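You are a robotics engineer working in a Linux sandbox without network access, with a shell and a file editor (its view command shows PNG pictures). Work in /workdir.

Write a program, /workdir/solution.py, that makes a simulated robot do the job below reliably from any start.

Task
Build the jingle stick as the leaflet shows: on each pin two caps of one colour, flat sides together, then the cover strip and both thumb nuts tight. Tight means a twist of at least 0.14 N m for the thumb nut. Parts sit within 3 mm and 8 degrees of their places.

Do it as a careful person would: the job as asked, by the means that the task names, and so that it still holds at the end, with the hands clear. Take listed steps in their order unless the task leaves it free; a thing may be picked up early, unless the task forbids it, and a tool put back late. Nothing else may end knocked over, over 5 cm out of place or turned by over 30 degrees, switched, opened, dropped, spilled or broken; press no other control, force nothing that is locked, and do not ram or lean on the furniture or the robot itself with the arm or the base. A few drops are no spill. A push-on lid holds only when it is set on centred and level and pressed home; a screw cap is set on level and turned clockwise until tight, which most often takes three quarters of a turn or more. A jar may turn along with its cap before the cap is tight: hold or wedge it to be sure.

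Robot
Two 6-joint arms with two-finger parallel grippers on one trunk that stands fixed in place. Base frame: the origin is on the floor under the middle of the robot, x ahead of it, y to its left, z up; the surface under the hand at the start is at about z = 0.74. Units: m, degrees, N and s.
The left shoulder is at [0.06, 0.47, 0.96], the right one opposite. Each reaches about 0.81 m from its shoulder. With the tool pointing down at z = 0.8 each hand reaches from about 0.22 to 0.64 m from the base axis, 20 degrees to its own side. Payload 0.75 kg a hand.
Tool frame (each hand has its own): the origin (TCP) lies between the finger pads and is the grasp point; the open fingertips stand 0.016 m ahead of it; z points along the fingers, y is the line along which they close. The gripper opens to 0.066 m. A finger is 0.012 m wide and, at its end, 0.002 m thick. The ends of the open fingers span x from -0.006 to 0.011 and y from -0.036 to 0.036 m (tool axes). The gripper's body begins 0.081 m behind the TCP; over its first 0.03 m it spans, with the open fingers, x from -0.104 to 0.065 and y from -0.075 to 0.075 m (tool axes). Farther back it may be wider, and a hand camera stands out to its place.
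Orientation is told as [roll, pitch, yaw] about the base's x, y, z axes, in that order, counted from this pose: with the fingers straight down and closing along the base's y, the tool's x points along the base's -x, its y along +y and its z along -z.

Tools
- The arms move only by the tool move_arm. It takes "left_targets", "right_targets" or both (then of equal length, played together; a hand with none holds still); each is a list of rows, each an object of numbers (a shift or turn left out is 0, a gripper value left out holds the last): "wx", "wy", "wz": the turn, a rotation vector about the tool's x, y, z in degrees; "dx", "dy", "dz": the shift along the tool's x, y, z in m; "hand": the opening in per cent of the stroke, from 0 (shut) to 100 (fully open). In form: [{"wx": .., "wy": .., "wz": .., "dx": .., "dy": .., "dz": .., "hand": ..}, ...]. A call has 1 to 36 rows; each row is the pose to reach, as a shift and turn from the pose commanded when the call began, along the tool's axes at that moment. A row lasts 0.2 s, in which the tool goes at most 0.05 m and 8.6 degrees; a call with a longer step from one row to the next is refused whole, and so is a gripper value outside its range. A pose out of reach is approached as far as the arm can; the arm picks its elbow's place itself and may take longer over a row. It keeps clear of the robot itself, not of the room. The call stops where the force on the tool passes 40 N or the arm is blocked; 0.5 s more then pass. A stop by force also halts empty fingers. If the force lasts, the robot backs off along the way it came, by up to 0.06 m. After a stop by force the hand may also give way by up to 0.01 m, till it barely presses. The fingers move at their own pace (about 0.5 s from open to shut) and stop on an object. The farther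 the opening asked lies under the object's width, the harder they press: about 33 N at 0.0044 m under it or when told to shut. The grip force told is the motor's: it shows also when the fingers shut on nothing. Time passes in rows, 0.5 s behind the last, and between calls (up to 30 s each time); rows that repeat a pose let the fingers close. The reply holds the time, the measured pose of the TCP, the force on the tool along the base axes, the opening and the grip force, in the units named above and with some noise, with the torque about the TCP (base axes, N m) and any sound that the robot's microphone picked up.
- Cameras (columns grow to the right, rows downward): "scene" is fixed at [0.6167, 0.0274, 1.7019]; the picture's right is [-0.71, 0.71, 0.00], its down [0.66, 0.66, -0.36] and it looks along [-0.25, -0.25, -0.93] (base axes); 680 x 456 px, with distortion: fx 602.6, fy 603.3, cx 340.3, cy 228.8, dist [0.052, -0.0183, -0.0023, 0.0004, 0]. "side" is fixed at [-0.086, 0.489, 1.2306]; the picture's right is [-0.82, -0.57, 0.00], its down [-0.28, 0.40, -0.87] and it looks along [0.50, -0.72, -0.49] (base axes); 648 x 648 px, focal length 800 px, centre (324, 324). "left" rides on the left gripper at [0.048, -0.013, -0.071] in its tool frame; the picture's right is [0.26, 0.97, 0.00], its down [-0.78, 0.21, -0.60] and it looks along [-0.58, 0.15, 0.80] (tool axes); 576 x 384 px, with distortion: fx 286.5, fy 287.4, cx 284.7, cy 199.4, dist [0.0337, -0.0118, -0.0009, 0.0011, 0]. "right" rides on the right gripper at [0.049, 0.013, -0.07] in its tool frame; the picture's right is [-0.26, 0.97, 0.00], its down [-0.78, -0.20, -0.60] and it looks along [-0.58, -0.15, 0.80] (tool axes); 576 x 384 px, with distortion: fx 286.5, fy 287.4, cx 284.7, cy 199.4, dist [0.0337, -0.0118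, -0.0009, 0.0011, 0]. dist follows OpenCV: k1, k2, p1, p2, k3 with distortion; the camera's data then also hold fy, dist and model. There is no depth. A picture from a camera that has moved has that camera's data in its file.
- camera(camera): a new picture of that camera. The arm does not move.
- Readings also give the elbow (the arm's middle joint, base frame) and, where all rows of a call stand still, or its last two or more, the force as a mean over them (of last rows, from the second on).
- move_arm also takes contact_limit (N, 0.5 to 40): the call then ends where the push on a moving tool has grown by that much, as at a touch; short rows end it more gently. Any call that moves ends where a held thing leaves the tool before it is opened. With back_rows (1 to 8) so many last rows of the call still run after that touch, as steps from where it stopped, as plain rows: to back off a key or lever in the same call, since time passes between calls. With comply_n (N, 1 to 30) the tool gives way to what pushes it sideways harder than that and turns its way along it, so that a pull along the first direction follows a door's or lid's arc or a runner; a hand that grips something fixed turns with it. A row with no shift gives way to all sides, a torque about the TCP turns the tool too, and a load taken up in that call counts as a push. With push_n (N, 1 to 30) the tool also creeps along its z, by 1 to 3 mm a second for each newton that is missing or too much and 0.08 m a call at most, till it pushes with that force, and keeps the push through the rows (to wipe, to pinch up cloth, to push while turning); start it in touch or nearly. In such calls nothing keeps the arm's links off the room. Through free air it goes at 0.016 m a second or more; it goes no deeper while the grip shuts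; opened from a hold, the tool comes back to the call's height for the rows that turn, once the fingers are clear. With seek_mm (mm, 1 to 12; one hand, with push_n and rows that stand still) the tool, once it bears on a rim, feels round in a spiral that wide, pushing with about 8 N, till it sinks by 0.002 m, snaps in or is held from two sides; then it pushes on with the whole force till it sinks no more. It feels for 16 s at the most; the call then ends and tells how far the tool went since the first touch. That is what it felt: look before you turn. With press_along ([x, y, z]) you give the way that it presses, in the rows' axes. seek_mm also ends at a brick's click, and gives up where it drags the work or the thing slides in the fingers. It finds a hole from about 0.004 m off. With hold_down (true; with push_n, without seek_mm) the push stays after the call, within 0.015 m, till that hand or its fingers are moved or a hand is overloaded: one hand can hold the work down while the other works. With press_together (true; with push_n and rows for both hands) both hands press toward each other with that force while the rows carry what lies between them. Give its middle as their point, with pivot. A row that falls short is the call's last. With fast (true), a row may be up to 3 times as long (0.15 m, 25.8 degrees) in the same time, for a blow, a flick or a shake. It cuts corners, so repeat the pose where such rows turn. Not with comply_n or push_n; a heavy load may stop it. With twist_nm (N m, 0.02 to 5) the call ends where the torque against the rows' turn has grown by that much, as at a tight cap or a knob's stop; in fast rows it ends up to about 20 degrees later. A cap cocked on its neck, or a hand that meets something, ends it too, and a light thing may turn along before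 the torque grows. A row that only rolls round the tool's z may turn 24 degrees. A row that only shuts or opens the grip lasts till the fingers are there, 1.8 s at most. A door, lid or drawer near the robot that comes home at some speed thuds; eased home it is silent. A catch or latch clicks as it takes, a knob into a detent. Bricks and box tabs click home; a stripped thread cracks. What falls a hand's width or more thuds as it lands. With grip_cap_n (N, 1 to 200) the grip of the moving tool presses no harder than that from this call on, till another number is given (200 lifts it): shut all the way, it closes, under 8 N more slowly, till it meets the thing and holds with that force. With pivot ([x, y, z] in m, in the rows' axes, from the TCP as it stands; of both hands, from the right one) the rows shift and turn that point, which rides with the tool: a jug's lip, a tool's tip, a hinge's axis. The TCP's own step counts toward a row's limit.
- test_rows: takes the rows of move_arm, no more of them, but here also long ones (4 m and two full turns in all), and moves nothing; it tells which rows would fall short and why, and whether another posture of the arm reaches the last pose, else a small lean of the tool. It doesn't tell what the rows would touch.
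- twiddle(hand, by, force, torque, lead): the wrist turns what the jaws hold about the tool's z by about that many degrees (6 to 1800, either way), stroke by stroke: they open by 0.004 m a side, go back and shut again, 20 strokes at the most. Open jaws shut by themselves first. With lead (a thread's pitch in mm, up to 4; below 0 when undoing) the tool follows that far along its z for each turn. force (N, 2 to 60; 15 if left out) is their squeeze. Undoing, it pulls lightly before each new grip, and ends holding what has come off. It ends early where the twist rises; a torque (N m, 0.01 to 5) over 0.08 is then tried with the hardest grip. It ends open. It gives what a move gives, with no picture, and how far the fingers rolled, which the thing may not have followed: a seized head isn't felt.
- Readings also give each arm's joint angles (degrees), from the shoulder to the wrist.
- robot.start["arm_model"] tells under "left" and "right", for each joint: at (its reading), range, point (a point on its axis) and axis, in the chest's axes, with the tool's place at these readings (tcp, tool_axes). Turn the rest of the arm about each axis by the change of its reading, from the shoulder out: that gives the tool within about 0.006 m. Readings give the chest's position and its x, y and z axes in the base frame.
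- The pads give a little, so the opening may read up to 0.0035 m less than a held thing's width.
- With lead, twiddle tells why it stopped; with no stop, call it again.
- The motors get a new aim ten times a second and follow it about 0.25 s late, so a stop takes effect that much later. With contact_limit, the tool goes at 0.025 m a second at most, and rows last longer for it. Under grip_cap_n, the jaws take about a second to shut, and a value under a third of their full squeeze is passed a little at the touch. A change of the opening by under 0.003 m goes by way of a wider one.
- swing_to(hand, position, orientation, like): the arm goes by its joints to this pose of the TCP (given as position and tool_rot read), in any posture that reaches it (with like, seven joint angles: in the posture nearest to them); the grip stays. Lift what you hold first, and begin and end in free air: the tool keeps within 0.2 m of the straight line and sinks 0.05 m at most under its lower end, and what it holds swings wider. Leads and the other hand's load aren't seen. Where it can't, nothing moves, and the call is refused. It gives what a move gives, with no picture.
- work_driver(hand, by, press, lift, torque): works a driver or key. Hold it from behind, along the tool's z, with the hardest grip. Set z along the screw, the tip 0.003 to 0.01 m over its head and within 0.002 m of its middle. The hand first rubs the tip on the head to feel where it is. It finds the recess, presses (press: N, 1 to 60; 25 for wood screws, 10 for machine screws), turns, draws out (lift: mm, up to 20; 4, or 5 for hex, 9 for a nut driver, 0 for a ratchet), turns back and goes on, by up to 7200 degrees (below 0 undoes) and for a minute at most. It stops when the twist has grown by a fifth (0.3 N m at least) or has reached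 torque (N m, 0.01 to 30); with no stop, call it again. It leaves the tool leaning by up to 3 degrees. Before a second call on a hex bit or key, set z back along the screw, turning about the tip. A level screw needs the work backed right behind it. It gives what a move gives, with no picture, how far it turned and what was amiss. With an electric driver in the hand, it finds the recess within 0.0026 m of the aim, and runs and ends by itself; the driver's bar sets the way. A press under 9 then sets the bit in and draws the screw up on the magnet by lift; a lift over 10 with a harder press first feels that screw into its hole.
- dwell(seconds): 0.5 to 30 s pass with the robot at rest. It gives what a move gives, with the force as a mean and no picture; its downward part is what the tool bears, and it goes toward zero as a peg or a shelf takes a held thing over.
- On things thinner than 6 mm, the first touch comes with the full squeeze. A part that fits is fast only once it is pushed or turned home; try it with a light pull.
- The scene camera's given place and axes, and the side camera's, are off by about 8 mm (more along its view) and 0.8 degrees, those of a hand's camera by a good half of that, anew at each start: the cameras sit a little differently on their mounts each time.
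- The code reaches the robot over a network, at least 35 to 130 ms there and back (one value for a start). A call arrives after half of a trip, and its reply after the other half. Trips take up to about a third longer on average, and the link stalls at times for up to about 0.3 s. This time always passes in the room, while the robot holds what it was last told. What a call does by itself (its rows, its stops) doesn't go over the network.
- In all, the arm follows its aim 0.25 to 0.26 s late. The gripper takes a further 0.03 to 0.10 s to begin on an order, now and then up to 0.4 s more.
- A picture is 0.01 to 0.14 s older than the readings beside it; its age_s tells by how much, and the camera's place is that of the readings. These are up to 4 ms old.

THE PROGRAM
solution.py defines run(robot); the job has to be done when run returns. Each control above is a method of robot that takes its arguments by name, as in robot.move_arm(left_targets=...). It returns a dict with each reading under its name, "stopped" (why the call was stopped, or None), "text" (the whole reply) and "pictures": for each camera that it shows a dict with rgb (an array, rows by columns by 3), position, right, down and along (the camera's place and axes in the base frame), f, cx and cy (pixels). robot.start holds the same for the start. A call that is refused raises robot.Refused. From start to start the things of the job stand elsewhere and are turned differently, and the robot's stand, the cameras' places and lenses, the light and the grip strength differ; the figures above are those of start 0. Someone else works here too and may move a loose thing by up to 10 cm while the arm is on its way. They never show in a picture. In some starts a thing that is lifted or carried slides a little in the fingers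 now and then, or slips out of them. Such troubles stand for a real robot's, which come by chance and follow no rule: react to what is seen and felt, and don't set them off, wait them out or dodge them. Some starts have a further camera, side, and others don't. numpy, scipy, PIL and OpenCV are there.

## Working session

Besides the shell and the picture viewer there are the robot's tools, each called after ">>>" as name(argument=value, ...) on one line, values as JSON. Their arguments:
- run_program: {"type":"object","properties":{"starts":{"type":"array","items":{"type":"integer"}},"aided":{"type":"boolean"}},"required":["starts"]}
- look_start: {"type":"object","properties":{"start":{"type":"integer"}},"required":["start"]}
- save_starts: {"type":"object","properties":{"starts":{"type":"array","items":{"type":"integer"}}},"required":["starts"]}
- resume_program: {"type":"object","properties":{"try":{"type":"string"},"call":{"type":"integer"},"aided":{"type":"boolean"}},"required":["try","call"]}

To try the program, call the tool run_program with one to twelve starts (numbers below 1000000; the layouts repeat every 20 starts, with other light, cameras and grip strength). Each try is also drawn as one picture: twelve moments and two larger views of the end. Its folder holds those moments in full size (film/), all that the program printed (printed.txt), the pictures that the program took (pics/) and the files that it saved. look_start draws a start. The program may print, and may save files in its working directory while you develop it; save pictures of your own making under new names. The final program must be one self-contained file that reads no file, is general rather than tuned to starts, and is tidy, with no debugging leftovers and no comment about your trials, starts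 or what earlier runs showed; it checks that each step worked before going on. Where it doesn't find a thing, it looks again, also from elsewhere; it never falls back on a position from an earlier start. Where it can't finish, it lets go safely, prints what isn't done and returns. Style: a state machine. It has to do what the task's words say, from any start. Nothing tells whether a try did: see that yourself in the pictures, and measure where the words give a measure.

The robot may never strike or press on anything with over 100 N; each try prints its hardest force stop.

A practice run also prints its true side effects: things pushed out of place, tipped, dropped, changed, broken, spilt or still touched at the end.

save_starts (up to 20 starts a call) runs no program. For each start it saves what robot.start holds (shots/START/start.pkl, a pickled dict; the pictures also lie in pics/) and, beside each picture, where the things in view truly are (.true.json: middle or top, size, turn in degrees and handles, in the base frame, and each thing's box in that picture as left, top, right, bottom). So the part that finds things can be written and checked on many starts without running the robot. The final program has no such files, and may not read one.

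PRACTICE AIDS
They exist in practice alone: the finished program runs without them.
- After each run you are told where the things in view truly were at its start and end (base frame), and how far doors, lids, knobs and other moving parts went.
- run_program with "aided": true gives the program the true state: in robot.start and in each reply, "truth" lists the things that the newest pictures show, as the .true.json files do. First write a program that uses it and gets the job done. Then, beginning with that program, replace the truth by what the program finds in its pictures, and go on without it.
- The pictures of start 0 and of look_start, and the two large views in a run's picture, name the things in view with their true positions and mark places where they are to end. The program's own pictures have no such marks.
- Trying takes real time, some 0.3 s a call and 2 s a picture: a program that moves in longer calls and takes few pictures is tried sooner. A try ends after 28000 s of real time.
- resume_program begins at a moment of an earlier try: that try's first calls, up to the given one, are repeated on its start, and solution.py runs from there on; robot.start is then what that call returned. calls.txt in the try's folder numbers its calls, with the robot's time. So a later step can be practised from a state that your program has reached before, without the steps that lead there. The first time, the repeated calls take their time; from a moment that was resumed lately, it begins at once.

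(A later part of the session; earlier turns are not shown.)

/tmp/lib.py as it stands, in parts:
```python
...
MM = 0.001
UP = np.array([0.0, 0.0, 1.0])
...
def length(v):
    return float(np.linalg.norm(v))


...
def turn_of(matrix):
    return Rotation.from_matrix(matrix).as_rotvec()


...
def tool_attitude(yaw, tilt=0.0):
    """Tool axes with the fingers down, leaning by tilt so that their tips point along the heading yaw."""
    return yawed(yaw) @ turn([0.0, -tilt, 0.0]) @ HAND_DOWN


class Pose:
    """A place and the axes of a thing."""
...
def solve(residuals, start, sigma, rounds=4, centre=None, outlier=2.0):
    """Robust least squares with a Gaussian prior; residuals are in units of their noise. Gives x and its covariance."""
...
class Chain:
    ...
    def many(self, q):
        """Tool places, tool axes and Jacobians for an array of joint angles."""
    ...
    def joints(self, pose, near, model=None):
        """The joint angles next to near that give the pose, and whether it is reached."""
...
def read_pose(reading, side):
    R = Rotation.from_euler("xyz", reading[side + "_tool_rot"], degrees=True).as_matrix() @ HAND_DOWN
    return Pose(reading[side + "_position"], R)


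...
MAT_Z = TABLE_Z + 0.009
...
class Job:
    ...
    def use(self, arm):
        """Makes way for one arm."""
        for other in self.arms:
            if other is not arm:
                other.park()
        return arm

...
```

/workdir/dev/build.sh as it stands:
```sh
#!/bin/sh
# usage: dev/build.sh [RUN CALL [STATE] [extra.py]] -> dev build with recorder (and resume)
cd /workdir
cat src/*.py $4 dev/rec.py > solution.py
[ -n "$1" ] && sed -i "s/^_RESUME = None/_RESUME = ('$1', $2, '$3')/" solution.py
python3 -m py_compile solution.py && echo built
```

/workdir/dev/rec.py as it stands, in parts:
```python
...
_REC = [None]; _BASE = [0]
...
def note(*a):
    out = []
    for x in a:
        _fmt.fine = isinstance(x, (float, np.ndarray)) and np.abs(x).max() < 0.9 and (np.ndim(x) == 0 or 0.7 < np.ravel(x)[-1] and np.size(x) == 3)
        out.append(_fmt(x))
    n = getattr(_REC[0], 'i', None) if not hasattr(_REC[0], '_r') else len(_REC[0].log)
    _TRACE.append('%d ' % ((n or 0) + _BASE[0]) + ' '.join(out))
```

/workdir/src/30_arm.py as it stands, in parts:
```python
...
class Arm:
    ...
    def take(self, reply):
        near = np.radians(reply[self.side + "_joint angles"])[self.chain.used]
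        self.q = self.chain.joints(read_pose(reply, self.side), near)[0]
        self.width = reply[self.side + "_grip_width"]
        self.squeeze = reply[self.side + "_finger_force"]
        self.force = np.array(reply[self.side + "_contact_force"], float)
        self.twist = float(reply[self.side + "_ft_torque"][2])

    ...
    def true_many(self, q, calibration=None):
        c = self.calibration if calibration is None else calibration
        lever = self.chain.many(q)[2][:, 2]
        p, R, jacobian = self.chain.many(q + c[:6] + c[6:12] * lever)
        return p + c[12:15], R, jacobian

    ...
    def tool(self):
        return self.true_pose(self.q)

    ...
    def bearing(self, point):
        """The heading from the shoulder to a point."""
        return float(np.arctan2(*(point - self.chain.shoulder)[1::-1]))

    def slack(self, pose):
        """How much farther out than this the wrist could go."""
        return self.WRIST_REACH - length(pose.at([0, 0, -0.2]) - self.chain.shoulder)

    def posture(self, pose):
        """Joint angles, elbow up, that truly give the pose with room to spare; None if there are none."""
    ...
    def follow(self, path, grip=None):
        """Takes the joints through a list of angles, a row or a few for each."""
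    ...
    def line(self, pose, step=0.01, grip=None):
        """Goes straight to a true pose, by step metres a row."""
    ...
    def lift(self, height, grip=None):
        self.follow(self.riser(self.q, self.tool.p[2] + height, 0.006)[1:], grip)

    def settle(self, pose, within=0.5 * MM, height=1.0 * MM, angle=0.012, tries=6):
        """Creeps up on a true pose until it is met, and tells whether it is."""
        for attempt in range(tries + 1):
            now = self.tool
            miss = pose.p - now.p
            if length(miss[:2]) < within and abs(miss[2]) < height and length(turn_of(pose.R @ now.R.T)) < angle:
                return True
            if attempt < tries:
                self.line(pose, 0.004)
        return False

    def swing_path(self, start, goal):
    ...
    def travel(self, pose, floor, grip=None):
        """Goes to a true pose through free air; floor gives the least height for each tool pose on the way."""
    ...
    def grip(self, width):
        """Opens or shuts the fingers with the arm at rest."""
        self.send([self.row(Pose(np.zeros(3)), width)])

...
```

```bash
cd /workdir; cat src/55_plan.py; cat dev/load.py
```

```text
# ----------------------------------------------------------------------------------------------------------------------
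# Planning: which arm grips a part, and how
# ----------------------------------------------------------------------------------------------------------------------

def shortfall(value, wanted, scale):
    return max(0.0, wanted - value) / scale


def tool_yaw(tool):
    return float(np.arctan2(-tool.R[0, 1], tool.R[1, 1]))


class Grip:
    """A way to take a part: the arm, its tool's heading and lean, and what it costs."""

    def __init__(self, arm, yaw, tilt, cost):
        self.arm, self.yaw, self.tilt, self.cost = arm, yaw, tilt, cost


class Planner:
    PAD = np.array([0.0025, 0.0, 0.0118])
    TILTS = np.radians([0, 8, 16, 22, 28, 34])
    SPINS = np.radians(np.arange(-180, 180, 15))
    STEEPEST = np.radians(35)

    def __init__(self, bench, arms):
        self.bench, self.arms = bench, arms

    def strain(self, arm, tool, width, columns, margin):
        """The cost of a tool pose: a twisted wrist, a stretched arm, little room. It is infinite if the pose won't do."""
        across = wrapped(tool_yaw(tool) - arm.bearing(tool.p))
        slack = min(arm.slack(tool), arm.slack(tool.shifted(0.04 * UP)))
        if abs(across) > np.radians(140) or slack < margin or angle_between(tool.R[:, 2], -UP) > self.STEEPEST + 0.03:
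            return np.inf
        points = tool.at(hand_points(width))
        room = self.bench.clearance(points, columns)
        if room < -0.003:
            return np.inf
        return (0.3 * across ** 2 + shortfall(slack, 0.03, 0.04) + shortfall(room, 0.005, 0.002)
                + shortfall(self.bench.elbow_room(points), 0.005, 0.02))

    def easiest(self, arm, tools, width, columns, margin):
        """The cheapest of the tool poses that the arm can take up, as (cost, pose), or None."""
        costs = [self.strain(arm, tool, width, columns, margin) for tool in tools]
        return next(((costs[k], tools[k]) for k in np.argsort(costs)[:5]
                     if costs[k] < np.inf and arm.posture(tools[k]) is not None), None)

    @staticmethod
    def grip_line(part, pose):
        """The heading that the tool must keep to, one way or the other; None for a round part that lies flat."""
        if not part.round:
            return pose.yaw
        return float(np.arctan2(pose.R[1, 2], pose.R[0, 2])) if pose.lean > 0.12 else None

    def grasp(self, part, pose, yaw, tilt, along=None):
        """The tool pose that grips a part lying at pose, heading about yaw, with the fingertips clear of what is below."""
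        line = self.grip_line(part, pose)
        if line is not None:
            yaw = line + np.pi * np.round(wrapped(yaw - line) / np.pi)
        if part.round:
            rise = 0.0015 if part.kind == "nut" else -0.0025 if pose.R[2, 2] > 0 else 0.001
            spot = pose.p + UP * (rise if line is None else 0.0)
        elif part.kind == "strip":
            spot = pose.at(UP * STRIP_HEIGHT / 2)
        else:
            spot = pose.at([0.035 if along is None else along, 0.0, 0.007])
        R = tool_attitude(yaw, tilt)
        tool = Pose(spot - R @ self.PAD, R)
        below = self.bench.surroundings(part, pose)[0]
        tips = tool.at(np.concatenate([hand_points(width)[:12] for width in (part.width, part.opening)]))
        return tool.shifted(UP * shortfall(self.bench.headroom(tips, below, 0.0), 0.0009, 1.0))

    def grips(self, arm, part, pose):
        """Ways for an arm to take a part lying at pose, the most upright first."""
        line, columns = self.grip_line(part, pose), self.bench.surroundings(part, pose)[1]
        if line is None:
            choices = [(self.SPINS, tilt) for tilt in self.TILTS]
        else:
            tilts = sorted({*self.TILTS, *-self.TILTS}, key=abs)
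            choices = [([yaw], tilt) for tilt in tilts for yaw in (line, line + np.pi)]
        for yaws, tilt in choices:
            if arm.slack(self.grasp(part, pose, arm.bearing(pose.p) if line is None else yaws[0], tilt)) > 0:
                best = self.easiest(arm, [self.grasp(part, pose, yaw, tilt) for yaw in yaws], part.opening, columns, 0.008)
                if best:
                    yield Grip(arm, tool_yaw(best[1]), tilt, best[0] + 3 * abs(tilt))

    def stance(self, arm, part, held, target, margin=0.0):
        """The easiest tool pose that puts a part, held like this, at target or a pose as good, as (cost, pose), or None."""
        spins = self.SPINS if part.round else (0.0, np.pi) if part.kind == "strip" else (0.0,)
        tools = [target @ spun(spin) @ held.inverse() for spin in spins]
        return self.easiest(arm, tools, part.width + 0.008, self.bench.surroundings(part, target)[1], margin)

    def tippable(self, held):
        """How a part would be held if it leaned in the hand no more than the hand can make up for."""
        axis, lean = held.R[:, 2], angle_between(held.R[:, 2], -UP)
        return Pose(held.p, turn(unit(np.cross(axis, -UP)) * max(0.0, lean - self.STEEPEST)) @ held.R)

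    def route(self, part, pose, target, tipping=False):
        """The best grip that brings a part from pose to target, or None. With tipping it may be let go aslant."""
        options = []
        for arm in self.arms:
            if length((target.p - arm.chain.shoulder)[:2]) > 0.72:
                continue
            for grip in self.grips(arm, part, pose):
                if options and 3 * abs(grip.tilt) > min(option.cost for option in options):
                    break
                held = self.grasp(part, pose, grip.yaw, grip.tilt).inverse() @ upright(pose)
                lean = angle_between(held.R[:, 2], -UP)
                stance = self.stance(arm, part, self.tippable(held) if tipping else held, target, 0.012)
                if stance:
                    grip.cost += stance[0] + 2 * lean + 12 * shortfall(self.STEEPEST, lean, 1.0)
                    options.append(grip)
        return min(options, key=lambda option: option.cost, default=None)

    # Places on the mat

    def spots(self, part, pitch):
        """Poses in which a part would lie free on the mat, with the room round it: (room, pose)."""
        board, columns = self.bench.board, self.bench.columns(part)
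        own = part.columns(Pose(np.zeros(3)))
        own = own[::2] if len(own) > 1 else own
        if part.round:
            yaws, z = [0.0], part.hull(Pose(np.zeros(3)))[:, 2].max()
        else:
            lengthwise = board.yaw + np.pi / 2 + np.pi * np.round(wrapped(part.pose.yaw - board.yaw - np.pi / 2) / np.pi)
            yaws, z = lengthwise + np.radians([0, -7, 7, -14, 14]), 0.0
        for x in np.arange(-0.12, 0.121, pitch):
            for y in np.arange(-0.32, 0.321, 0.02):
                for yaw in yaws:
                    pose = Pose(board.at([x, y, z]), yawed(yaw))
                    centres = pose.at(own[:, :3] * [1, 1, 0])
                    borne = own[:, 0] < NECK
                    if (self.bench.inside_board(centres) - own[:, 2])[borne].min() > 0.004:
                        apart = np.linalg.norm(centres[:, None, :2] - columns[:, :2], axis=2) - columns[:, 2]
                        yield (apart - own[:, 2:3]).min(initial=1.0), pose

    def turners(self, paddle):
        """For each stud of a paddle with this pose, the arm that turns its nut, and the least slack that they have."""
        studs = paddle.at([[x, 0, NUT_HOME + 0.013] for x in STUD_X])
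        arms = self.arms if studs[0, 1] > studs[1, 1] else self.arms[::-1]
        return arms, min(arm.slack(Pose(stud, HAND_DOWN)) for arm, stud in zip(arms, studs))

    def workable(self):
        """Whether the paddle lies flat, and so that one hand can hold it while the other turns a nut, either way round."""
        paddle = self.bench.paddle.pose
        return paddle.lean < 0.02 and self.turners(paddle)[1] > 0.012

    def paddle_move(self):
        """The grip and the target of a move that makes the paddle workable, or None."""
        paddle, options = self.bench.paddle, []
        for room, pose in self.spots(paddle, 0.01):
            slack = self.turners(pose)[1]
            if room > 0.008 and slack > 0.02:
                edge = self.bench.inside_board(pose.at([[x, 0, 0] for x in STUD_X])).min()
                cost = (shortfall(room, 0.03, 0.008) + shortfall(slack, 0.06, 0.02) + shortfall(edge, 0.04, 0.01)
                        + 4 * length(pose.p - paddle.pose.p) + abs(np.cos(pose.yaw - self.bench.board.yaw)))
                options.append((cost, pose))
        for _, pose in sorted(options, key=lambda option: option[0])[:25]:
            grip = self.route(paddle, paddle.pose, pose)
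            if grip:
                return grip, pose
        return None

    def staging(self, part, near):
        """Free places on the mat for a part, the handiest first: within easy reach of the arms that are nearest to the
        points in near, and not far from the first of these."""
        arms = [min(self.arms, key=lambda arm: length(point - arm.chain.shoulder)) for point in near]

        def cost(room, pose):
            slack = min(arm.slack(Pose(pose.p, HAND_DOWN)) for arm in arms)
            return (shortfall(room, 0.04, 0.01) + shortfall(slack, 0.04, 0.02) + 3 * length(pose.p - near[0])
                    + shortfall(self.bench.inside_board(pose.p[None])[0], 0.05, 0.01))

        spots = [spot for spot in self.spots(part, 0.02) if spot[0] > 0.012]
        return [pose for _, pose in sorted(spots, key=lambda spot: cost(*spot))]

    def detour(self, part, target):
        """The grip and the place of a move after which a part lies flat and can be taken to target, or None."""
        for spot in self.staging(part, [part.pose.p, target.p])[:12]:
            grip = self.route(part, part.pose, spot, tipping=True)
            if grip and self.route(part, spot if part.flat_up else spot @ FLIP, target):
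                return grip, spot
        return None


import sys,json; sys.path.insert(0,'/workdir/dev')
from replay import *
G=lib(); globals().update(G)
def survey(run):
    """All hand views of a run, calibrated."""
    f=Fake(run); arms={s:Arm(f,s) for s in SIDES}; views=[]
    for n,k,r in f.log:
        if n=='camera':
            if k['camera'] in SIDES:
                r=f.load(r); a=arms[k['camera']]; v=View(r['pictures'][a.side],a.cast,a); v.raw=r['pictures'][a.side]['rgb']; v.file=f.last_file; views.append(v)
        elif 'refused' not in r:
            for a in arms.values(): a.take(r)
    return f,arms,views
def zoom(view,centre,half,k,curves=(),img=None):
    c=view.pixels(np.array(centre)); h=int(half*view.scale(np.array(centre))); n=k
    s=n/(2*h+1); xs,ys=np.meshgrid((np.arange(n)+.5)/s-h-.5+c[0],(np.arange(n)+.5)/s-h-.5+c[1])
    im=cv2.remap(view.raw if img is None else img,xs.astype(np.float32),ys.astype(np.float32),cv2.INTER_CUBIC)
    for pts in curves:
        uv=(view.pixels(pts)-c+h+.5)*s-.5
        for p in uv:
            if np.abs(p).max()<1e4: cv2.circle(im,tuple(np.round(p*16).astype(int)),10,(255,0,255),-1,cv2.LINE_AA,4)
    return im
def ring(c,r,n=24):
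    a=np.arange(n)*2*np.pi/n; return np.array(c)+r*np.stack([np.cos(a),np.sin(a),0*a],1)
def sheet(ims,cols,out):
    while len(ims)%cols: ims.append(ims[0]*0)
    cv2.imwrite(out,np.vstack([np.hstack(ims[i:i+cols]) for i in range(0,len(ims),cols)])[...,::-1])
import pickle as _pk
class _U(_pk.Unpickler):
    def persistent_load(s,k): return None if k=='robot' else G[k]
G['checkpoint']=lambda *a:None
def job_at(run,call):
    return _U(open(f'/workdir/runs/{run}/cp/{call}.pkl','rb')).load()[0]
def view_at(run,call,job):
    """The view taken by call number `call` of a run."""
    f=Fake('/workdir/runs/'+run); base=eval(open(f'/workdir/runs/{run}/resume.txt').read()); base=base[1] if base else 0
    arms={a.side:a for a in job.arms}
    for n,k,r in f.log[:call-base]:
        if n!='camera' and 'refused' not in r:
            for a in job.arms: a.take(r)
    n,k,r=f.log[call-base-1]; assert n=='camera',n
    r=f.load(r); a=arms[k['camera']]; v=View(r['pictures'][a.side],a.cast,a); v.raw=r['pictures'][a.side]['rgb']; v.file=f.last_file
    return v
def overlay(view,fits=(),s=2,gain=1.0,frame=None):
    im=cv2.resize(np.clip(view.raw*gain,0,255).astype(np.uint8),None,fx=s,fy=s,interpolation=cv2.INTER_CUBIC)
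    cs,_=cv2.findContours(cv2.resize((view.free>0.5).astype(np.uint8),None,fx=s,fy=s,interpolation=0),cv2.RETR_LIST,cv2.CHAIN_APPROX_NONE)
    cv2.drawContours(im,cs,-1,(0,255,255),1)
    for F in fits:
        e=F.sightings[-1]; uv=view.pixels(((frame@F.pose) if frame else F.pose).at(e['points']))
        for p,ok,sh,m,n in zip(uv,e['found'],e['shown'],e['miss'],e['noise']):
            if sh: cv2.circle(im,tuple(np.round(((p+.5)*s-.5)*16).astype(int)),18,(0,255,0) if ok and abs(m)<2.5*n else (255,0,255),-1,cv2.LINE_AA,4)
    return im
def save(im,f='/workdir/v/a.png'): cv2.imwrite(f,im[...,::-1])
```

```bash
cd /workdir; cat src/60_job.py
```

```text
# ----------------------------------------------------------------------------------------------------------------------
# The job: a state machine. Each state is a method that returns the next one.
# ----------------------------------------------------------------------------------------------------------------------

class Job:
    WIDE_LOOKS = ((0.32, 0.3, -12), (0.5, 0.3, 5), (0.48, 0.05, 20), (0.32, 0.02, -5))
    CLOSE_LOOKS = ((0, -12, 0.30), (55, -12, 0.24), (100, 0, 0.19), (20, 0, 0.16), (0, 22, 0.19), (-25, -20, 0.19),
                   (-60, -10, 0.22), (-100, 0, 0.19), (0, 10, 0.17))
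    MOST_SETBACKS = 30
    WRIST_SWING = np.radians(140)
    TIGHT = 0.14

    def __init__(self, robot):
        self.robot = robot
        self.arms = [Arm(robot, side) for side in SIDES]
        self.bench = Bench()
        self.planner = Planner(self.bench, self.arms)
        self.setbacks = 0
        self.seat = self.part = self.grip = self.spot = self.arm = self.held = None
        self.strokes = self.wrist_friction = 0

    def run(self, state):
        while state:
            checkpoint(self, state.__name__)
            note("==", state.__name__, self.part, self.seat and self.seat.name)
            try:
                state = state()
            except Setback as setback:
                print(f"{state.__name__}: {setback}")
                note("SETBACK", setback)
                self.setbacks += 1
                state = self.recover if self.setbacks < self.MOST_SETBACKS else self.finish

    # Looking round

    def use(self, arm):
        """Makes way for one arm."""
        for other in self.arms:
            if other is not arm:
                other.park()
        return arm

    def look_from(self, arm, pose):
        """A picture from a pose, or None if the hand can't be there."""
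        points = pose.at(hand_points(STROKE))
        if arm.posture(pose) is None or self.bench.clearance(points, self.bench.columns()) < 0.015:
            return None
        if self.bench.board and self.bench.elbow_room(points) < 0.005:
            return None
        self.use(arm).travel(pose, overhead, STROKE)
        return arm.look()

    def look_at(self, point, distance, spin=0.0, arms=None):
        """A picture of a point, by the nearest arm that can take it, or None."""
        for arm in arms or sorted(self.arms, key=lambda arm: length(point - arm.chain.shoulder)):
            for tilt in np.radians([0, 15, -12, 30]):
                view = self.look_from(arm, arm.look_pose(point, arm.bearing(point) + spin, tilt, distance))
                if view:
                    return view
        return None

    def sweep(self, shift=(0.0, 0.0)):
        """Wide pictures of the table."""
        for arm in self.arms:
            for x, y, tilt in self.WIDE_LOOKS:
                point = np.array([x + shift[0], (y + shift[1]) * arm.sign, MAT_Z])
                view = self.look_from(arm, arm.look_pose(point, 0.0, np.radians(tilt), 0.36))
                if view:
                    yield view

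    def survey(self):
        """Calibrates both arms on what they see, and finds the parts."""
        bench, views = self.bench, list(self.sweep())
        bench.board = find_board(views)
        for arm in self.arms[::-1]:
            marks = np.array([mark["place"] for mark in calibrate(self.arms, views)[0]])
            if len(marks) < 5 or not bench.board:
                bench.board = None
                raise Setback("the kit was not seen")
            marks = marks[np.argsort(np.linalg.norm(marks - arm.chain.shoulder, axis=1))]
            targets = [marks[:4].mean(0), marks[4:10].mean(0), marks[:8].mean(0)]
            for k, (spin, tilt, distance) in enumerate(self.CLOSE_LOOKS):
                poses = (arm.look_pose(target, arm.bearing(target) + arm.sign * np.radians(spin), np.radians(tilt), distance)
                         for target in (targets[k % 2], targets[2], targets[0]))
                views += [view for view in [next(filter(None, (self.look_from(arm, pose) for pose in poses)), None)] if view]
        misses = calibrate(self.arms, views)[1]
        note("calibration", {side: (len(m), round(float(np.median(m)), 2)) for side, m in misses.items()})
        bench.board = find_board(views) or bench.board
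        for part in [bench.paddle] + bench.loose:
            if not bench.identify(part, views):
                part.pose = Pose(bench.board.p)
        bench.note_pedestals()
        return self.choose

    def search(self):
        """Looks for a lost part: where it was, round about there, and then all over the table."""
        part = self.part
        near, distance = np.r_[part.pose.p[:2], MAT_Z], 0.2 if part.round else 0.3

        def views():
            yield self.look_at(near, distance)
            yield self.look_at(near, distance + 0.07, 1.2)
            for angle in np.arange(0.0, 6.0, np.pi / 2):
                yield self.look_at(near + 0.11 * heading(angle), distance + 0.03, -0.5)
            yield from self.sweep()
            yield from self.sweep((0.05, 0.17))

        if not any(self.bench.identify(part, [view]) for view in views() if view):
            self.setbacks += 10
            raise Setback(f"the {part} was not found")
        return self.choose

    # Deciding

    def choose(self):
        """Decides on the next step."""
        bench, planner = self.bench, self.planner
        self.seat = self.spot = None
        if bench.paddle.lost:
            self.part = bench.paddle
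            return self.search
        move = not planner.workable() and planner.paddle_move()
        if move:
            self.part, (self.grip, self.spot) = bench.paddle, move
            return self.pick
        self.seat = next((seat for seat in bench.seats if not seat.part), None)
        if self.seat:
            return self.fetch
        self.seat = next((seat for seat in bench.seats if seat.kind == "nut" and not seat.tight), None)
        return self.hold_paddle if self.seat else self.finish

    def fetch(self):
        """Decides which part fills the next seat, and how it gets there."""
        bench, planner, seat = self.bench, self.planner, self.seat
        target = bench.seat_pose(seat)
        parts = [part for part in bench.loose if (part.kind, part.colour) == (seat.kind, seat.colour) and not part.seat]
        ready = [part for part in parts if not part.lost and (part.kind != "cap" or part.flat_up == seat.flat_up)]
        for part in ready:
            if bench.sits(seat, part.pose):
                bench.fill(seat, part, part.pose)
                return self.choose
        routes = [(grip, part) for part in ready if (grip := planner.route(part, part.pose, target))]
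        if routes:
            self.grip, self.part = min(routes, key=lambda route: route[0].cost)
            return self.pick
        for self.part in ready:
            detour = planner.detour(self.part, target)
            if detour:
                self.grip, self.spot = detour
                return self.pick
        for self.part in parts:
            if self.part.lost:
                return self.search
        print(f"there is no way to bring {seat.name} to its place")
        return self.finish

    # Taking a part

    def pick(self):
        bench, part, grip = self.bench, self.part, self.grip
        arm = self.arm = self.use(grip.arm)
        planned, views = part.pose, []
        note("grip", arm.side, np.degrees(grip.yaw), np.degrees(grip.tilt), grip.cost, self.spot and self.spot.p)

        def grasp():
            return self.planner.grasp(part, part.pose, grip.yaw, grip.tilt)

        back, up = (0.03, 0.06) if part.round else (0.06, 0.09)
        lookouts = (grasp().shifted(up * UP - share * back * heading(grip.yaw)) for share in (1, 0.5, 0))
        arm.travel(next((pose for pose in lookouts if arm.posture(pose) is not None), grasp().shifted(0.04 * UP)),
                   overhead, part.opening)
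        for height in (0.024 if part is not bench.paddle else 0.035, 0.012):
            views.append(arm.look())
            bench.measure(part, views)
            if length(part.pose.p - planned.p) > 0.012 or angle_between(part.pose.R[:, 2], planned.R[:, 2]) % 3.0 > 0.3:
                return self.choose
            arm.line(grasp().shifted(height * UP))
        arm.settle(grasp().shifted(0.012 * UP), 1.5 * MM, 2 * MM)
        arm.line(grasp(), 0.004)
        arm.settle(grasp(), 1.3 * MM, 0.7 * MM, 0.02, 4)
        note("grasp miss", grasp().local(arm.tool.p) / MM, arm.force)
        arm.grip(0.0)
        note("width", arm.width, arm.squeeze)
        if abs(arm.width - part.width) > 0.003:
            part.lost = True
            raise Setback(f"the fingers did not close on the {part}")
        self.held = arm.tool.inverse() @ part.pose
        self.held.p[1] = 0.0
        arm.lift(0.028)
        self.look_in_hand()
        if self.spot:
            return self.set_down
        return self.place_strip if part is bench.strip else self.place_round

    def look_in_hand(self):
        """Checks that the part is still held and measures how. Gives the picture, with the part left out."""
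        arm, part = self.arm, self.part
        view = arm.look()
        spread = (0.004, 0.002, 0.004, 0.05, 0.2, 0.05) if part.round else (0.004, 0.001, 0.003, 0.03, 0.05, 0.02)
        fit = Fit(self.bench.outlines(part), self.held, [view], spread, 0.004, [view.tool])
        note("in hand", fit.pose.p / MM, "slid", (fit.pose.p - self.held.p) / MM, np.degrees(turn_of(fit.pose.R @ self.held.R.T)), fit.met[0], fit.shown[0], arm.width, arm.squeeze)
        if abs(arm.width - part.width) > 0.003 or fit.support() < 0.45:
            raise Setback(f"the {part} is not in the hand as it was")
        self.held = fit.pose
        view.hide(part.hull(view.tool @ self.held, 0.002))
        return view

    def held_upright(self):
        return self.held if (self.arm.tool @ self.held).R[2, 2] >= 0 else self.held @ FLIP

    def carry(self, pose):
        """Carries the held part low, but over everything on the way."""
        bench, columns = self.bench, self.bench.columns(self.part)
        points = np.concatenate([self.part.hull(self.held), hand_points(self.part.width)])

        def floor(tool):
            beyond = bench.inside_board(tool.p[None])[0] < 0
            return tool.p[2] + (0.05 if beyond else 0.016) - bench.headroom(tool.at(points), columns, 0.02)

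        self.arm.travel(pose, floor)

    def over(self, target, height, held=None, keep=True):
        """The tool pose that holds the part at a height over target: with keep, the one nearest to the present pose."""
        held = held or self.held_upright()
        if keep:
            spin = turn_of(target.R.T @ self.arm.tool.R @ held.R)[2]
            tool = target @ spun(spin if self.part.round else np.pi * np.round(spin / np.pi)) @ held.inverse()
        else:
            stance = self.planner.stance(self.arm, self.part, held, target)
            if not stance:
                raise Setback(f"the {self.part} can't be brought to its place as it is held")
            tool = stance[1]
        return tool.shifted(height * UP)

    def let_go(self):
        """Opens the fingers a little, and lifts them clear."""
        arm, part = self.arm, self.part
        self.bench.put(part, arm.tool @ self.held)
        self.held = None
        arm.grip(part.width + 0.009)
        arm.lift(0.045)

    # Putting a part in place

    def place_round(self):
        """Threads a cap onto its pin or a nut onto its stud."""
        bench, arm, part, seat = self.bench, self.arm, self.part, self.seat
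        tip = PIN_TOP + CAP_HEIGHT / 2 if part.kind == "cap" else STUD_TOP + NUT_HEIGHT / 2
        clear = tip - seat.place[2]
        self.carry(self.over(bench.seat_pose(seat), clear + 0.018, keep=False))
        for height in (clear + 0.007, clear + 0.002):
            bench.measure(bench.paddle, [self.look_in_hand()])
            arm.line(self.over(bench.seat_pose(seat), height), 0.004)
        target = bench.seat_pose(seat)
        above = self.over(target, clear + 0.002)
        arm.settle(above, 0.9 * MM if part.kind == "cap" else 0.5 * MM, 1.2 * MM, 0.02, 10)
        note("above miss", (arm.tool.p - above.p) / MM)
        down = self.over(target, 0.001)
        gap = bench.headroom(down.at(hand_points(part.width)[:12]), bench.surroundings(part, target)[0], 0.003)
        down = down.shifted(UP * shortfall(gap, 0.002, 1.0))
        arm.line(down, 0.003)
        note("down miss", (arm.tool.p - down.p) / MM, arm.force)
        self.let_go()
        return self.check_seat

    def place_strip(self):
        """Lowers the strip over the studs; if it lands on them instead, it is lifted and aimed anew."""
        bench, arm, seat = self.bench, self.arm, self.seat
        clear = STUD_TOP - POST_TOP
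        for attempt, shift in enumerate([0, 0, 1.2, -1.2, 0, 2.2, -2.2]):
            if attempt in (0, 1, 4):
                above = self.over(bench.seat_pose(seat), clear + 0.018, keep=attempt > 0)
                back = -heading(tool_yaw(above))
                aside = [above.shifted(0.09 * back + side * 0.045 * np.cross(UP, back)) for side in (arm.sign, -arm.sign)]
                self.carry(next((pose for pose in aside if arm.posture(pose) is not None), above))
                bench.measure(bench.paddle, [self.look_in_hand()])
                self.carry(self.over(bench.seat_pose(seat), clear + 0.008))
                self.look_in_hand()
            target = bench.seat_pose(seat) @ Pose([shift * MM, 0.0, 0.0])
            arm.settle(self.over(target, clear + 0.002), 0.5 * MM, 1.0 * MM, 0.005, 14)
            note("above", (target.inverse() @ arm.tool @ self.held).p / MM, np.degrees(turn_of((target.inverse() @ arm.tool @ self.held).R)))
            for height in (clear - 0.003, clear - 0.008):
                arm.line(self.over(target, height), 0.002)
            self.look_in_hand()
            ends = target.local((arm.tool @ self.held).at([[x, 0, 0] for x in STUD_X]))[:, 2]
            note("ends", ends / MM, arm.force)
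            if ends.max() < clear - 0.004:
                arm.line(arm.tool.shifted(UP * (0.001 - ends.mean())), 0.002)
                self.let_go()
                return self.check_seat
            arm.lift(0.012)
        raise Setback("the strip does not go onto the studs")

    def check_seat(self):
        """Looks whether the part that was let go sits where it should."""
        bench, arm, part, seat = self.bench, self.arm, self.part, self.seat
        bench.put(part, Pose(bench.seat_pose(seat).p, part.pose.R))
        views = [arm.look()]
        second = self.look_at(part.pose.p, 0.16 if part.round else 0.24, arms=[arm])
        views += [second] if second else []
        bench.measure(part, views)
        bench.fill(seat, part, part.pose)
        pose = part.pose
        try:
            bench.measure(bench.paddle, views)
        finally:
            bench.empty(seat)
        bench.put(part, pose)
        note("seated", bench.seat_pose(seat).local(pose.p) / MM, np.degrees(pose.lean))
        if not bench.sits(seat, pose):
            raise Setback(f"{seat.name} does not sit right")
        bench.fill(seat, part, pose)
        return self.choose

    def set_down(self):
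        """Lays the held part on a free place of the mat."""
        bench, arm, part = self.bench, self.arm, self.part
        held = self.planner.tippable(self.held_upright())
        spots = ([self.spot] if self.spot else []) + self.planner.staging(part, [arm.tool.p])[:40]
        spot = next((spot for spot in spots if self.planner.stance(arm, part, held, spot)), None)
        if not spot:
            raise Setback(f"there is no place to put the {part} down")
        self.carry(self.over(spot, 0.025, held, keep=False))
        self.look_in_hand()
        down = self.over(spot, 0.0, self.planner.tippable(self.held_upright()))
        points = down.at(np.concatenate([part.hull(self.held), hand_points(part.width)]))
        down = down.shifted(UP * (MAT_Z + 0.0005 - points[:, 2].min()))
        arm.line(down.shifted(0.008 * UP), 0.006)
        arm.line(down, 0.003)
        arm.settle(down, 3 * MM, 0.8 * MM, 0.03, 2)
        self.let_go()
        bench.put(part, levelled(Pose(spot.p, part.pose.R)))
        part.lost = True
        return self.search

    # Screwing the nuts down

    def hold_paddle(self):
        """One hand takes hold of the paddle's far end, leaning away from the hand that will turn the nut."""
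        bench, paddle, x = self.bench, self.bench.paddle, self.seat.place[0]
        arms = self.planner.turners(paddle.pose)[0]
        self.arm, holder = arms if x < 0 else arms[::-1]
        self.part, yaw = self.seat.part, paddle.pose.yaw + np.pi * (x < 0)

        def grasp():
            return self.planner.grasp(paddle, paddle.pose, yaw, np.radians(25), -np.sign(x) * 0.104)

        self.use(holder).travel(grasp().shifted(0.075 * UP), overhead, paddle.opening)
        bench.measure(paddle, [holder.look()])
        holder.settle(grasp().shifted(0.045 * UP), 1.5 * MM, 3 * MM, 0.02)
        holder.line(grasp(), 0.005)
        holder.settle(grasp(), 0.8 * MM, 1.0 * MM, 0.015)
        holder.grip(0.0)
        note("holder", holder.width, holder.squeeze)
        if abs(holder.width - paddle.width) > 0.003:
            raise Setback("the fingers did not close on the paddle")
        self.strokes = 0
        nut = self.seat.part.pose.p
        R = tool_attitude(self.arm.bearing(nut))
        self.arm.travel(Pose(nut + 0.05 * UP, R), overhead, self.part.opening)
        self.arm.roll(np.radians(20), 0.1)
        self.wrist_friction = self.arm.twist
        note("wrist friction", self.wrist_friction)
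        return self.run_down

    def regrip_nut(self, wrist):
        """Turns the open hand back to a wrist angle and grips the nut with the wrist's axis on the stud's."""
        arm, seat = self.arm, self.seat
        arm.grip(self.part.width + 0.014)
        arm.roll(arm.q[5] - wrist, 0.4)
        sunk = min(self.strokes * self.WRIST_SWING / np.pi * PITCH, NUT_TRAVEL)
        guess = Pose(np.r_[self.part.pose.p[:2], self.bench.seat_pose(seat).p[2] - sunk])
        for _ in range(2):
            fit = Fit(nut_outlines, guess, [arm.look()], (0.004, 0.004, 0.0006, 0.01, 0.01, 0), 0.005)
            note("nut", fit.pose.p, fit.met[0], fit.shown[0])
            if fit.support() < 0.6:
                self.bench.empty(seat)
                raise Setback(f"{seat.name} is not on its stud")
            self.part.pose = Pose(fit.pose.p)
            tool = Pose(np.r_[fit.pose.p[:2], guess.p[2] + 0.0138], tool_attitude(tool_yaw(arm.tool)))
            if arm.tool.p[2] < tool.p[2] + 0.015:
                break
            arm.line(tool.shifted(0.012 * UP))
        arm.settle(tool, 0.7 * MM, 0.7 * MM, 0.015)
        arm.grip(0.0)
        if abs(arm.width - self.part.width) > 0.002:
            raise Setback(f"the fingers did not close on {seat.name}")

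    def run_down(self):
        """One stroke of the wrist, until the nut meets the strip."""
        self.regrip_nut(self.WRIST_SWING)
        stopped = self.arm.roll(2 * self.WRIST_SWING, 0.25, twist_nm=0.12)
        note("stroke", self.strokes, np.degrees(self.arm.q[5]), self.arm.twist, self.arm.force, self.arm.width)
        self.strokes += 1
        if self.strokes > 16:
            raise Setback(f"{self.seat.name} does not get tight")
        return self.tighten if stopped or self.strokes > 9 else self.run_down

    def tighten(self):
        """Turns on in small steps until the twist is well beyond what is asked."""
        arm, twists = self.arm, [0.0]
        self.regrip_nut(max(arm.q[5], 0.0))
        while len(twists) < 16 and twists[-1] < 1.7 * self.TIGHT:
            arm.roll(np.radians(5), 0.1)
            twists.append(arm.twist - self.wrist_friction)
        note("twists", np.array(twists), arm.width)
        return self.check_nut if max(twists) > 1.3 * self.TIGHT else self.run_down

    def check_nut(self):
        """Lets go of everything, and looks whether the nut is down on the strip."""
        bench, seat, part = self.bench, self.seat, self.part
        self.withdraw()
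        views = [self.look_at(part.pose.p, 0.16, spin, [self.arm]) for spin in (-0.7, 0.7)]
        views = [view for view in views if view] or [self.arm.look()]
        bench.measure(part, views)
        pose = part.pose
        bench.measure(bench.paddle, views)
        bench.fill(seat, part, pose)
        note("nut home", bench.paddle.pose.local(pose.p) / MM, np.degrees(pose.lean))
        if bench.paddle.pose.local(pose.p)[2] > NUT_HOME + 0.0022:
            raise Setback(f"{seat.name} is stuck above the strip")
        seat.tight = True
        return self.choose

    # Setbacks and the end

    def withdraw(self):
        """Opens each hand that is down among the parts and carries nothing, and lifts it clear."""
        for arm in sorted(self.arms, key=lambda arm: arm is not self.arm):
            height = overhead(None) - 0.02 - arm.tool.p[2]
            if height > 0.005 and not (self.held and arm is self.arm):
                arm.grip(min(arm.width + 0.012, STROKE))
                arm.lift(height)

    def recover(self):
        """Gets the hands clear, and notes what became of a part that was being carried."""
        arm, part = self.arm, self.part
        self.spot = None
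        if self.held:
            arm.grip(0.0)
            self.bench.put(part, arm.tool @ self.held)
            if arm.width > part.width - 0.012:
                arm.lift(0.025)
                return self.set_down
            self.held, part.lost = None, True
        self.withdraw()
        return self.choose if self.bench.board else self.survey

    def finish(self):
        """Lets go, takes the hands away, and tells what is not done."""
        try:
            if self.held:
                self.let_go()
            self.withdraw()
            for arm in self.arms:
                arm.park()
        except Setback as setback:
            print(f"the hands may not be clear: {setback}")
        left = [f"{seat.name} is not {'tight' if seat.part else 'in place'}" for seat in self.bench.seats
                if not seat.part or (seat.kind == "nut" and not seat.tight)]
        print("Not done: " + "; ".join(left) if left else "The jingle stick is built.")
        return None


def run(robot):
    job = Job(robot)
    job.run(job.survey)
```

View /workdir/start0/pics/000_scene.png

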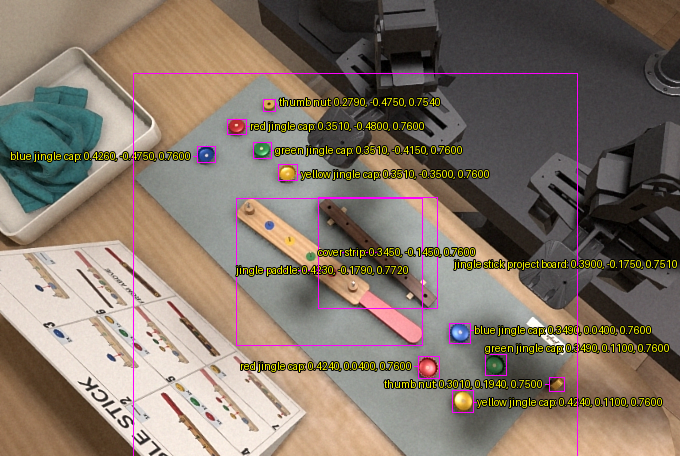

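```bash
cd /workdir; cat runs/016_start1/trace.txt; ls runs; cat dev/replay.py; cat dev/jointlog.py dev/calls.py
```

```text
0 == survey None None
51 calibration {'left': (65, 0.29), 'right': (93, 0.24)}
51 found paddle [0.4365 -0.1447 0.7494] [-0.00 0.00 1] -91.1 0.91
51 found blue cap [0.3553 0.0416 0.7601] [-0.00 0.00 1] 0.0000 0.98
51 found blue cap [0.4202 -0.4741 0.7597] [-0.00 0.00 -1] -180 0.98
51 found yellow cap [0.4316 0.1100 0.7601] [0.00 0.00 1] -0.0000 1
51 found yellow cap [0.3477 -0.3482 0.7598] [-0.00 0.00 -1] 180 1
51 found green cap [0.3569 0.1112 0.7600] [-0.00 0.00 -1] 180 1
51 found green cap [0.3465 -0.4131 0.7602] [0.00 0.00 1] 0.0000 0.99
51 found red cap [0.3450 -0.4782 0.7599] [-0.00 0.00 1] -0.0000 1
51 found red cap [0.4303 0.0400 0.7594] [0.00 -0.00 -1] -180 0.99
51 found strip [0.3466 -0.1429 0.7566] [-0.00 0.00 1] -91.1 0.94
51 found nut [0.4898 -0.3179 0.7525] [-0.00 0.00 1] -0.0000 1
51 found nut [0.5081 -0.0693 0.7529] [-0.00 0.00 1] -0.0000 0.95
51 == choose None None
51 == pick paddle None
52 grip right 88.9 0 0.3385 [0.2785 -0.1123 0.7490]
54 measure paddle [0.4365 -0.1442 0.7493] moved [0.02 0.51 -0.11] -0.0368 lean 0.0497 [119 6 8 20 20 19 20] [124 6 8 20 20 20 20] [0.04 0.17]
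56 measure paddle [0.4364 -0.1443 0.7495] moved [-0.15 -0.12 0.21] 0.0082 lean 0.1168 [102 0 0 19 20 18 20] [107 0 0 20 20 20 20] [0.03 0.06]
59 grasp miss [0.80 0.42 0.32] [-4.10 -3.10 1.20]
60 width 0.0413 33.1
62 in hand [-33.6 0.56 18.7] slid [-0.02 0.56 0.37] [-1.90 -0.24 -0.17] [91 0 0 18 20 18 18] [95 0 0 20 20 20 20] 0.0413 33.2
62 == set_down paddle None
64 in hand [-33.5 0.63 18.7] slid [0.06 0.07 -0.03] [-0.28 0.06 0.01] [91 0 0 19 20 18 18] [95 0 0 20 20 20 20] 0.0413 33.2
70 == search paddle None
72 found paddle [0.2815 -0.1117 0.7496] [0.00 0.00 1.00] -91.1 0.97
72 == choose paddle None
72 == fetch paddle the lower blue cap
72 == pick blue cap the lower blue cap
73 grip left -60.0 0 0.0046 None
75 measure blue cap [0.3550 0.0417 0.7598] moved [-0.36 0.13 -0.31] 0 lean 0.2853 [65 20] [65 20] [0.81 0.88]
77 measure blue cap [0.3551 0.0415 0.7597] moved [0.15 -0.14 -0.08] 0 lean 0.5276 [65 20] [65 20] [0.30 0.31]
80 grasp miss [-0.11 -0.30 0.31] [-1.70 2 -1.60]
81 width 0.0312 33.1
83 in hand [3.27 0.10 9.04] slid [-1.59 0.10 -2.04] [0.85 -0.53 0.01] [49 20] [58 20] 0.0312 33.1
83 == place_round blue cap the lower blue cap
85 in hand [3.38 0.07 8.88] slid [0.11 -0.03 -0.16] [-0.44 0.17 -0.00] [45 20] [58 20] 0.0312 32.8
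85 measure paddle [0.2807 -0.1122 0.7488] moved [-0.79 -0.50 -0.83] 0.0862 lean 0.0199 [41 0 0 10 0 0 0] [42 0 0 11 0 0 0] [0.11 0.06]
87 in hand [3.38 0.07 8.86] slid [-0.00 -0.01 -0.02] [-0.11 -0.04 0.01] [44 20] [58 20] 0.0312 33
87 measure paddle [0.2804 -0.1122 0.7490] moved [-0.30 -0.00 0.28] -0.0409 lean 0.0576 [42 0 0 0 3 0 0] [43 0 0 0 4 0 0] [0.12 0.07]
95 above miss [0.14 -0.03 -0.51]
96 down miss [0.23 -2.20 3.40] [0.10 -1.10 2]
98 == check_seat blue cap the lower blue cap
101 measure blue cap [0.2819 -0.0483 0.7649] moved [0.28 -2.08 -0.09] 0 lean 0.5898 [65 13] [65 20] [0.17 0.21]
101 measure paddle [0.2805 -0.1128 0.7489] moved [0.14 -0.51 -0.13] 0.0390 lean 0.2003 [80 25 1 19 19 20] [85 25 8 20 20 20] [0.03 0.06]
101 seated [1.57 0.22 0.04] 0
101 == choose blue cap the lower blue cap
101 == fetch blue cap the upper blue cap
101 == pick blue cap the upper blue cap
102 grip right 0 0 0.0011 None
104 measure blue cap [0.4203 -0.4743 0.7583] moved [0.11 -0.16 -1.39] 0 lean 1.75 [65 20] [65 20] [1.32 0.26]
106 measure blue cap [0.4198 -0.4743 0.7594] moved [-0.57 0.05 1.04] 0 lean 1.33 [63 20] [63 20] [0.38 0.10]
109 grasp miss [-0.01 0.14 0.09] [-0.10 -0.10 1.30]
110 width 0.0312 32.8
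112 in hand [1.64 -0.29 14.6] slid [-1.07 -0.29 2.39] [-0.61 -1.42 -0.01] [50 20] [57 20] 0.0312 32.9
112 == place_round blue cap the upper blue cap
114 in hand [1.97 -0.26 13.8] slid [0.32 0.03 -0.81] [-1.13 4.40 0.02] [41 20] [57 20] 0.0312 33.2
114 measure paddle [0.2809 -0.1126 0.7491] moved [0.35 0.16 0.20] -0.0799 lean 0.1076 [47 0 0 19 0 0] [47 0 0 20 0 0] [0.13 0.06]
116 in hand [1.80 -0.25 14.3] slid [-0.17 0.01 0.50] [0.74 -2.16 -0.02] [39 20] [57 20] 0.0312 32.5
116 measure paddle [0.2808 -0.1126 0.7492] moved [-0.07 0.03 0.09] 0.0611 lean 0.1677 [45 0 0 19 0 0] [45 0 0 20 0 0] [0.15 0.05]
118 above miss [0.0260 0.2671 0.7572]
119 down miss [1.47 0.75 0.06] [0 0.40 1.90]
121 == check_seat blue cap the upper blue cap
124 measure blue cap [0.2820 -0.0480 0.7722] moved [0.02 -1.37 0.98] 0 lean 13.4 [63 0] [63 20] [0.29 0.31]
124 SETBACK the blue cap is not where it was
124 == recover blue cap the upper blue cap
124 == choose blue cap the upper blue cap
124 == fetch blue cap the upper blue cap
124 == search blue cap the upper blue cap
174 SETBACK the blue cap was not found
174 == recover blue cap the upper blue cap
174 == choose blue cap the upper blue cap
174 == fetch blue cap the upper blue cap
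174 == search blue cap the upper blue cap
224 SETBACK the blue cap was not found
224 == recover blue cap the upper blue cap
224 == choose blue cap the upper blue cap
224 == fetch blue cap the upper blue cap
224 == search blue cap the upper blue cap
274 SETBACK the blue cap was not found
274 == finish blue cap the upper blue cap
002_start1
003_start17
003_start18
003_start4
004_start18
005_start18
006_start0
006_start3
006_start6
007_start3
008_start3
009_start3
010_start3
011_start3
012_start3
013_start3
014_start3
015_start3
016_start1
016_start13
017_start1
import pickle,glob,os,sys
import numpy as np, cv2
np.set_printoptions(precision=2,suppress=True,linewidth=200)
class End(BaseException): pass
class Fake:
    class Refused(Exception): pass
    def __init__(s,run):
        s.run=run; s.start,s.log=pickle.load(open(run+'/log.pkl','rb')); s.i=0
        s.files={}
        for f in sorted(glob.glob(run+'/pics/*.png'),key=lambda f:int(os.path.basename(f).split('_')[0])):
            n,c=os.path.basename(f)[:-4].split('_'); s.files.setdefault(c,[]).append(f)
        cnt={c:0 for c in s.files}
        for r in [s.start]+[l[2] for l in s.log]:
            for c,p in r.get('pictures',{}).items():
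                p['file']=s.files[c][cnt[c]] if cnt[c]<len(s.files[c]) else None; cnt[c]+=1
        s.load(s.start)
    def load(s,r):
        r=r if r is s.start else dict(r,pictures={c:dict(p) for c,p in r.get('pictures',{}).items()})
        for c,p in r.get('pictures',{}).items(): p['rgb']=cv2.imread(p['file'])[...,::-1].copy(); s.last_file=p['file']
        return r
    def __getattr__(s,name):
        def call(**k):
            if s.i>=len(s.log): raise End('log ends')
            n,kk,r=s.log[s.i]
            if n!=name or kk.get('camera')!=k.get('camera') or [a for a in kk if 'targets' in a]!=[a for a in k if 'targets' in a]: raise End(f'diverges at {s.i}: logged {n} {list(kk)} now {name} {list(k)}')
            s.i+=1
            if 'refused' in r: raise s.Refused(r['refused'])
            return s.load(r)
        return call
def lib(upto='9'):
    g={'note':lambda *a:None}
    src=''.join(open(f).read() for f in sorted(glob.glob('/workdir/src/*.py')) if os.path.basename(f)[0]<=upto)
    open('/tmp/lib.py','w').write(src); exec(compile(src,'/tmp/lib.py','exec'),g); return g
import sys; sys.path.insert(0,'/workdir/dev')
from load import *
def jointlog(run,side):
    """per move call: time, rows, aim (true commanded joints), q"""
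    f=Fake('/workdir/runs/'+run); arm=Arm(f,side); aim=arm.q.copy(); out=[]
    for i,(n,k,r) in enumerate(f.log):
        if n!='camera' and 'refused' not in r:
            rows=k.get(side+'_targets'); start=arm.chain.pose(aim); path=[]
            for l in rows or []:
                P=start@Pose([l.get(x,0) for x in('dx','dy','dz')],turn(np.radians([l.get(x,0) for x in('wx','wy','wz')])))
                aim=arm.chain.joints(P,aim)[0]; path.append(aim)
            arm.take(r); out.append(dict(call=i+1,t=r['time'],rows=len(rows or []),aim=aim,q=arm.q.copy(),path=path,stopped=r['stopped'],F=arm.force,tq=np.array(r[side+'_ft_torque'])))
            if r['stopped'] and rows: aim=arm.q.copy()
    return arm,out
if __name__=='__main__':
    arm,L=jointlog(sys.argv[1],sys.argv[2]); a,b=map(int,sys.argv[3:5])
    for p,e in zip(L,L[1:]):
        if a<=e['call']<=b: print(e['call'],e['rows'],'t %.1f'%e['t'],'daim',np.degrees(e['aim']-p['aim'])[:5],'dq',np.degrees(e['q']-p['q'])[:5],'aim-q',np.degrees(e['aim']-e['q'])[:5])
import sys,pickle,numpy as np
run=sys.argv[1]; a,b=int(sys.argv[2]),int(sys.argv[3])
st,log=pickle.load(open(f'/workdir/runs/{run}/log.pkl','rb')); base=eval(open(f'/workdir/runs/{run}/resume.txt').read()); base=base[1] if base else 0
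for i,(n,k,r) in enumerate(log):
    c=i+1+base
    if a<=c<=b:
        side=next((s for s in('left','right') if s+'_targets' in k),None)
        if not side or 'refused' in r: print(c,n,k if not side else '',r.get('refused','')); continue
        rows=k[side+'_targets']; l=rows[-1]
        print(c,side,len(rows),'last',np.round([l.get(x,0)*1e3 for x in('dx','dy','dz')],1),np.round([l.get(x,0) for x in('wx','wy','wz')],1),l.get('hand') and round(l['hand']),'t',r['time'],'p',np.round(np.array(r[side+'_position'])*1e3,1),'F',r[side+'_contact_force'],'w',r[side+'_grip_width'],r[side+'_finger_force'],r['stopped'] or '')
```

```bash
cd /workdir; cp -r src src_v2; python3 - <<'EOF'
import re
def sub(path, old, new, count=1):
    s=open(path).read(); assert s.count(old)>=1, (path, old); open(path,'w').write(s.replace(old,new,count))
A='src/30_arm.py'
sub(A,'''        near = np.radians(reply[self.side + "_joint angles"])[self.chain.used]
        self.q = self.chain.joints(read_pose(reply, self.side), near)[0]
''','''        """Notes the readings. The joint angles are told coarsely, so the tool's pose refines them."""
        q, pose = np.radians(reply[self.side + "_joint angles"])[self.chain.used], read_pose(reply, self.side)
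        p, R, jacobian = self.chain.many(q[None])
        weights = np.repeat([20.0, 1.5], 3)
        J, error = jacobian[0] * weights[:, None], np.r_[pose.p - p[0], turn_of(pose.R @ R[0].T)] * weights
        self.q = q + np.linalg.solve(J.T @ J + np.eye(6), J.T @ error)
''')
sub(A,'''    def settle(self, pose, within=0.5 * MM, height=1.0 * MM, angle=0.012, tries=6):
        """Creeps up on a true pose until it is met, and tells whether it is."""
        for attempt in range(tries + 1):
            now = self.tool
            miss = pose.p - now.p
            if length(miss[:2]) < within and abs(miss[2]) < height and length(turn_of(pose.R @ now.R.T)) < angle:
                return True
            if attempt < tries:
                self.line(pose, 0.004)
        return False
''','''    def glide(self, place, step=0.003):
        """Goes straight to a place without turning."""
        self.line(Pose(place, self.tool.R), step)

    def settle(self, pose, within, height, lean, tries=6):
        """Creeps up on a true pose until it is met. The big joints stop less surely than the wrist's, above all when
        they reverse, so each step uses those that promise the smallest miss."""
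        tolerance = np.array([within, within, height, lean, lean, 0.005])
        for _ in range(tries):
            p, R, jacobian = self.true_many(self.q[None])
            miss = np.r_[pose.p - p[0], turn_of(pose.R @ R[0].T)] / tolerance
            if max(length(miss[:2]), abs(miss[2]), length(miss[3:5]), abs(miss[5])) < 1:
                return
            J, options = jacobian[0] / tolerance[:, None], []
            for big in np.ndindex(2, 2, 2):
                step = np.linalg.lstsq(J * np.r_[big, 1, 1, 1], miss, rcond=None)[0] * np.r_[big, 1, 1, 1]
                doubt = (step != 0) * np.where(step * self.way > 0, 0.08, 0.25) * self.BAND
                options.append((length(J @ step - miss) ** 2 + length(J * doubt) ** 2, step))
            step = min(options, key=lambda option: option[0])[1]
            rows = int(length((jacobian[0] @ step)[:3]) / 0.004) + 1
            self.follow(list(np.linspace(self.q, self.q + step, rows + 1)[1:]))
''')
EOF
cat > dev/x_settle.py <<'EOF'

def x_settle(self):
    rng = np.random.default_rng(1)
    for arm, pts in ((self.arms[0], [(0.28, -0.05), (0.28, 0.05), (0.42, 0.3), (0.45, 0.06)]), (self.arms[1], [(0.28, -0.1), (0.28, 0.02), (0.42, -0.45), (0.47, -0.1)])):
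        self.use(arm)
        for x, y in pts:
            for rep in range(2):
                p = np.array([x, y, MAT_Z + 0.10]); R = tool_attitude(arm.bearing(p) + rng.uniform(-1, 1))
                if arm.posture(Pose(p + 0.03 * UP, R)) is None: note("skip", p); continue
                arm.travel(Pose(p + 0.018 * UP + rng.normal(0, 0.01, 3) * [1, 1, 0] * rep, R), overhead)
                p = p + rng.normal(0, 0.001, 3)
                arm.line(Pose(p + 0.007 * UP, R), 0.004); m1 = arm.tool.p - p - 0.007 * UP
                arm.line(Pose(p + 0.002 * UP, R), 0.004); m2 = arm.tool.p - p - 0.002 * UP
                n = len(_REC[0].log)
                arm.settle(Pose(p + 0.002 * UP, R), 0.5 * MM, 1.5 * MM, 0.02, 10); m3 = arm.tool.p - p - 0.002 * UP
                n = len(_REC[0].log) - n
                lean = np.degrees(length(turn_of(arm.tool.R @ R.T)))
                arm.glide(p - 0.004 * UP); m4 = arm.tool.p - p + 0.004 * UP
                arm.glide(p - 0.013 * UP); m5 = arm.tool.p - p + 0.013 * UP
                arm.grip(0.04 + 0.02 * rep); m6 = arm.tool.p - p + 0.013 * UP
                note(arm.side, "%.2f" % arm.slack(Pose(p, R)), m1 / MM, m2 / MM, "settle", n, m3 / MM, "%.1f" % lean, "down", m4 / MM, m5 / MM, m6 / MM)
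                arm.lift(0.04)
Job.x_settle = x_settle
EOF
dev/build.sh 016_start1 72 x_settle dev/x_settle.py
```

```text
built
```

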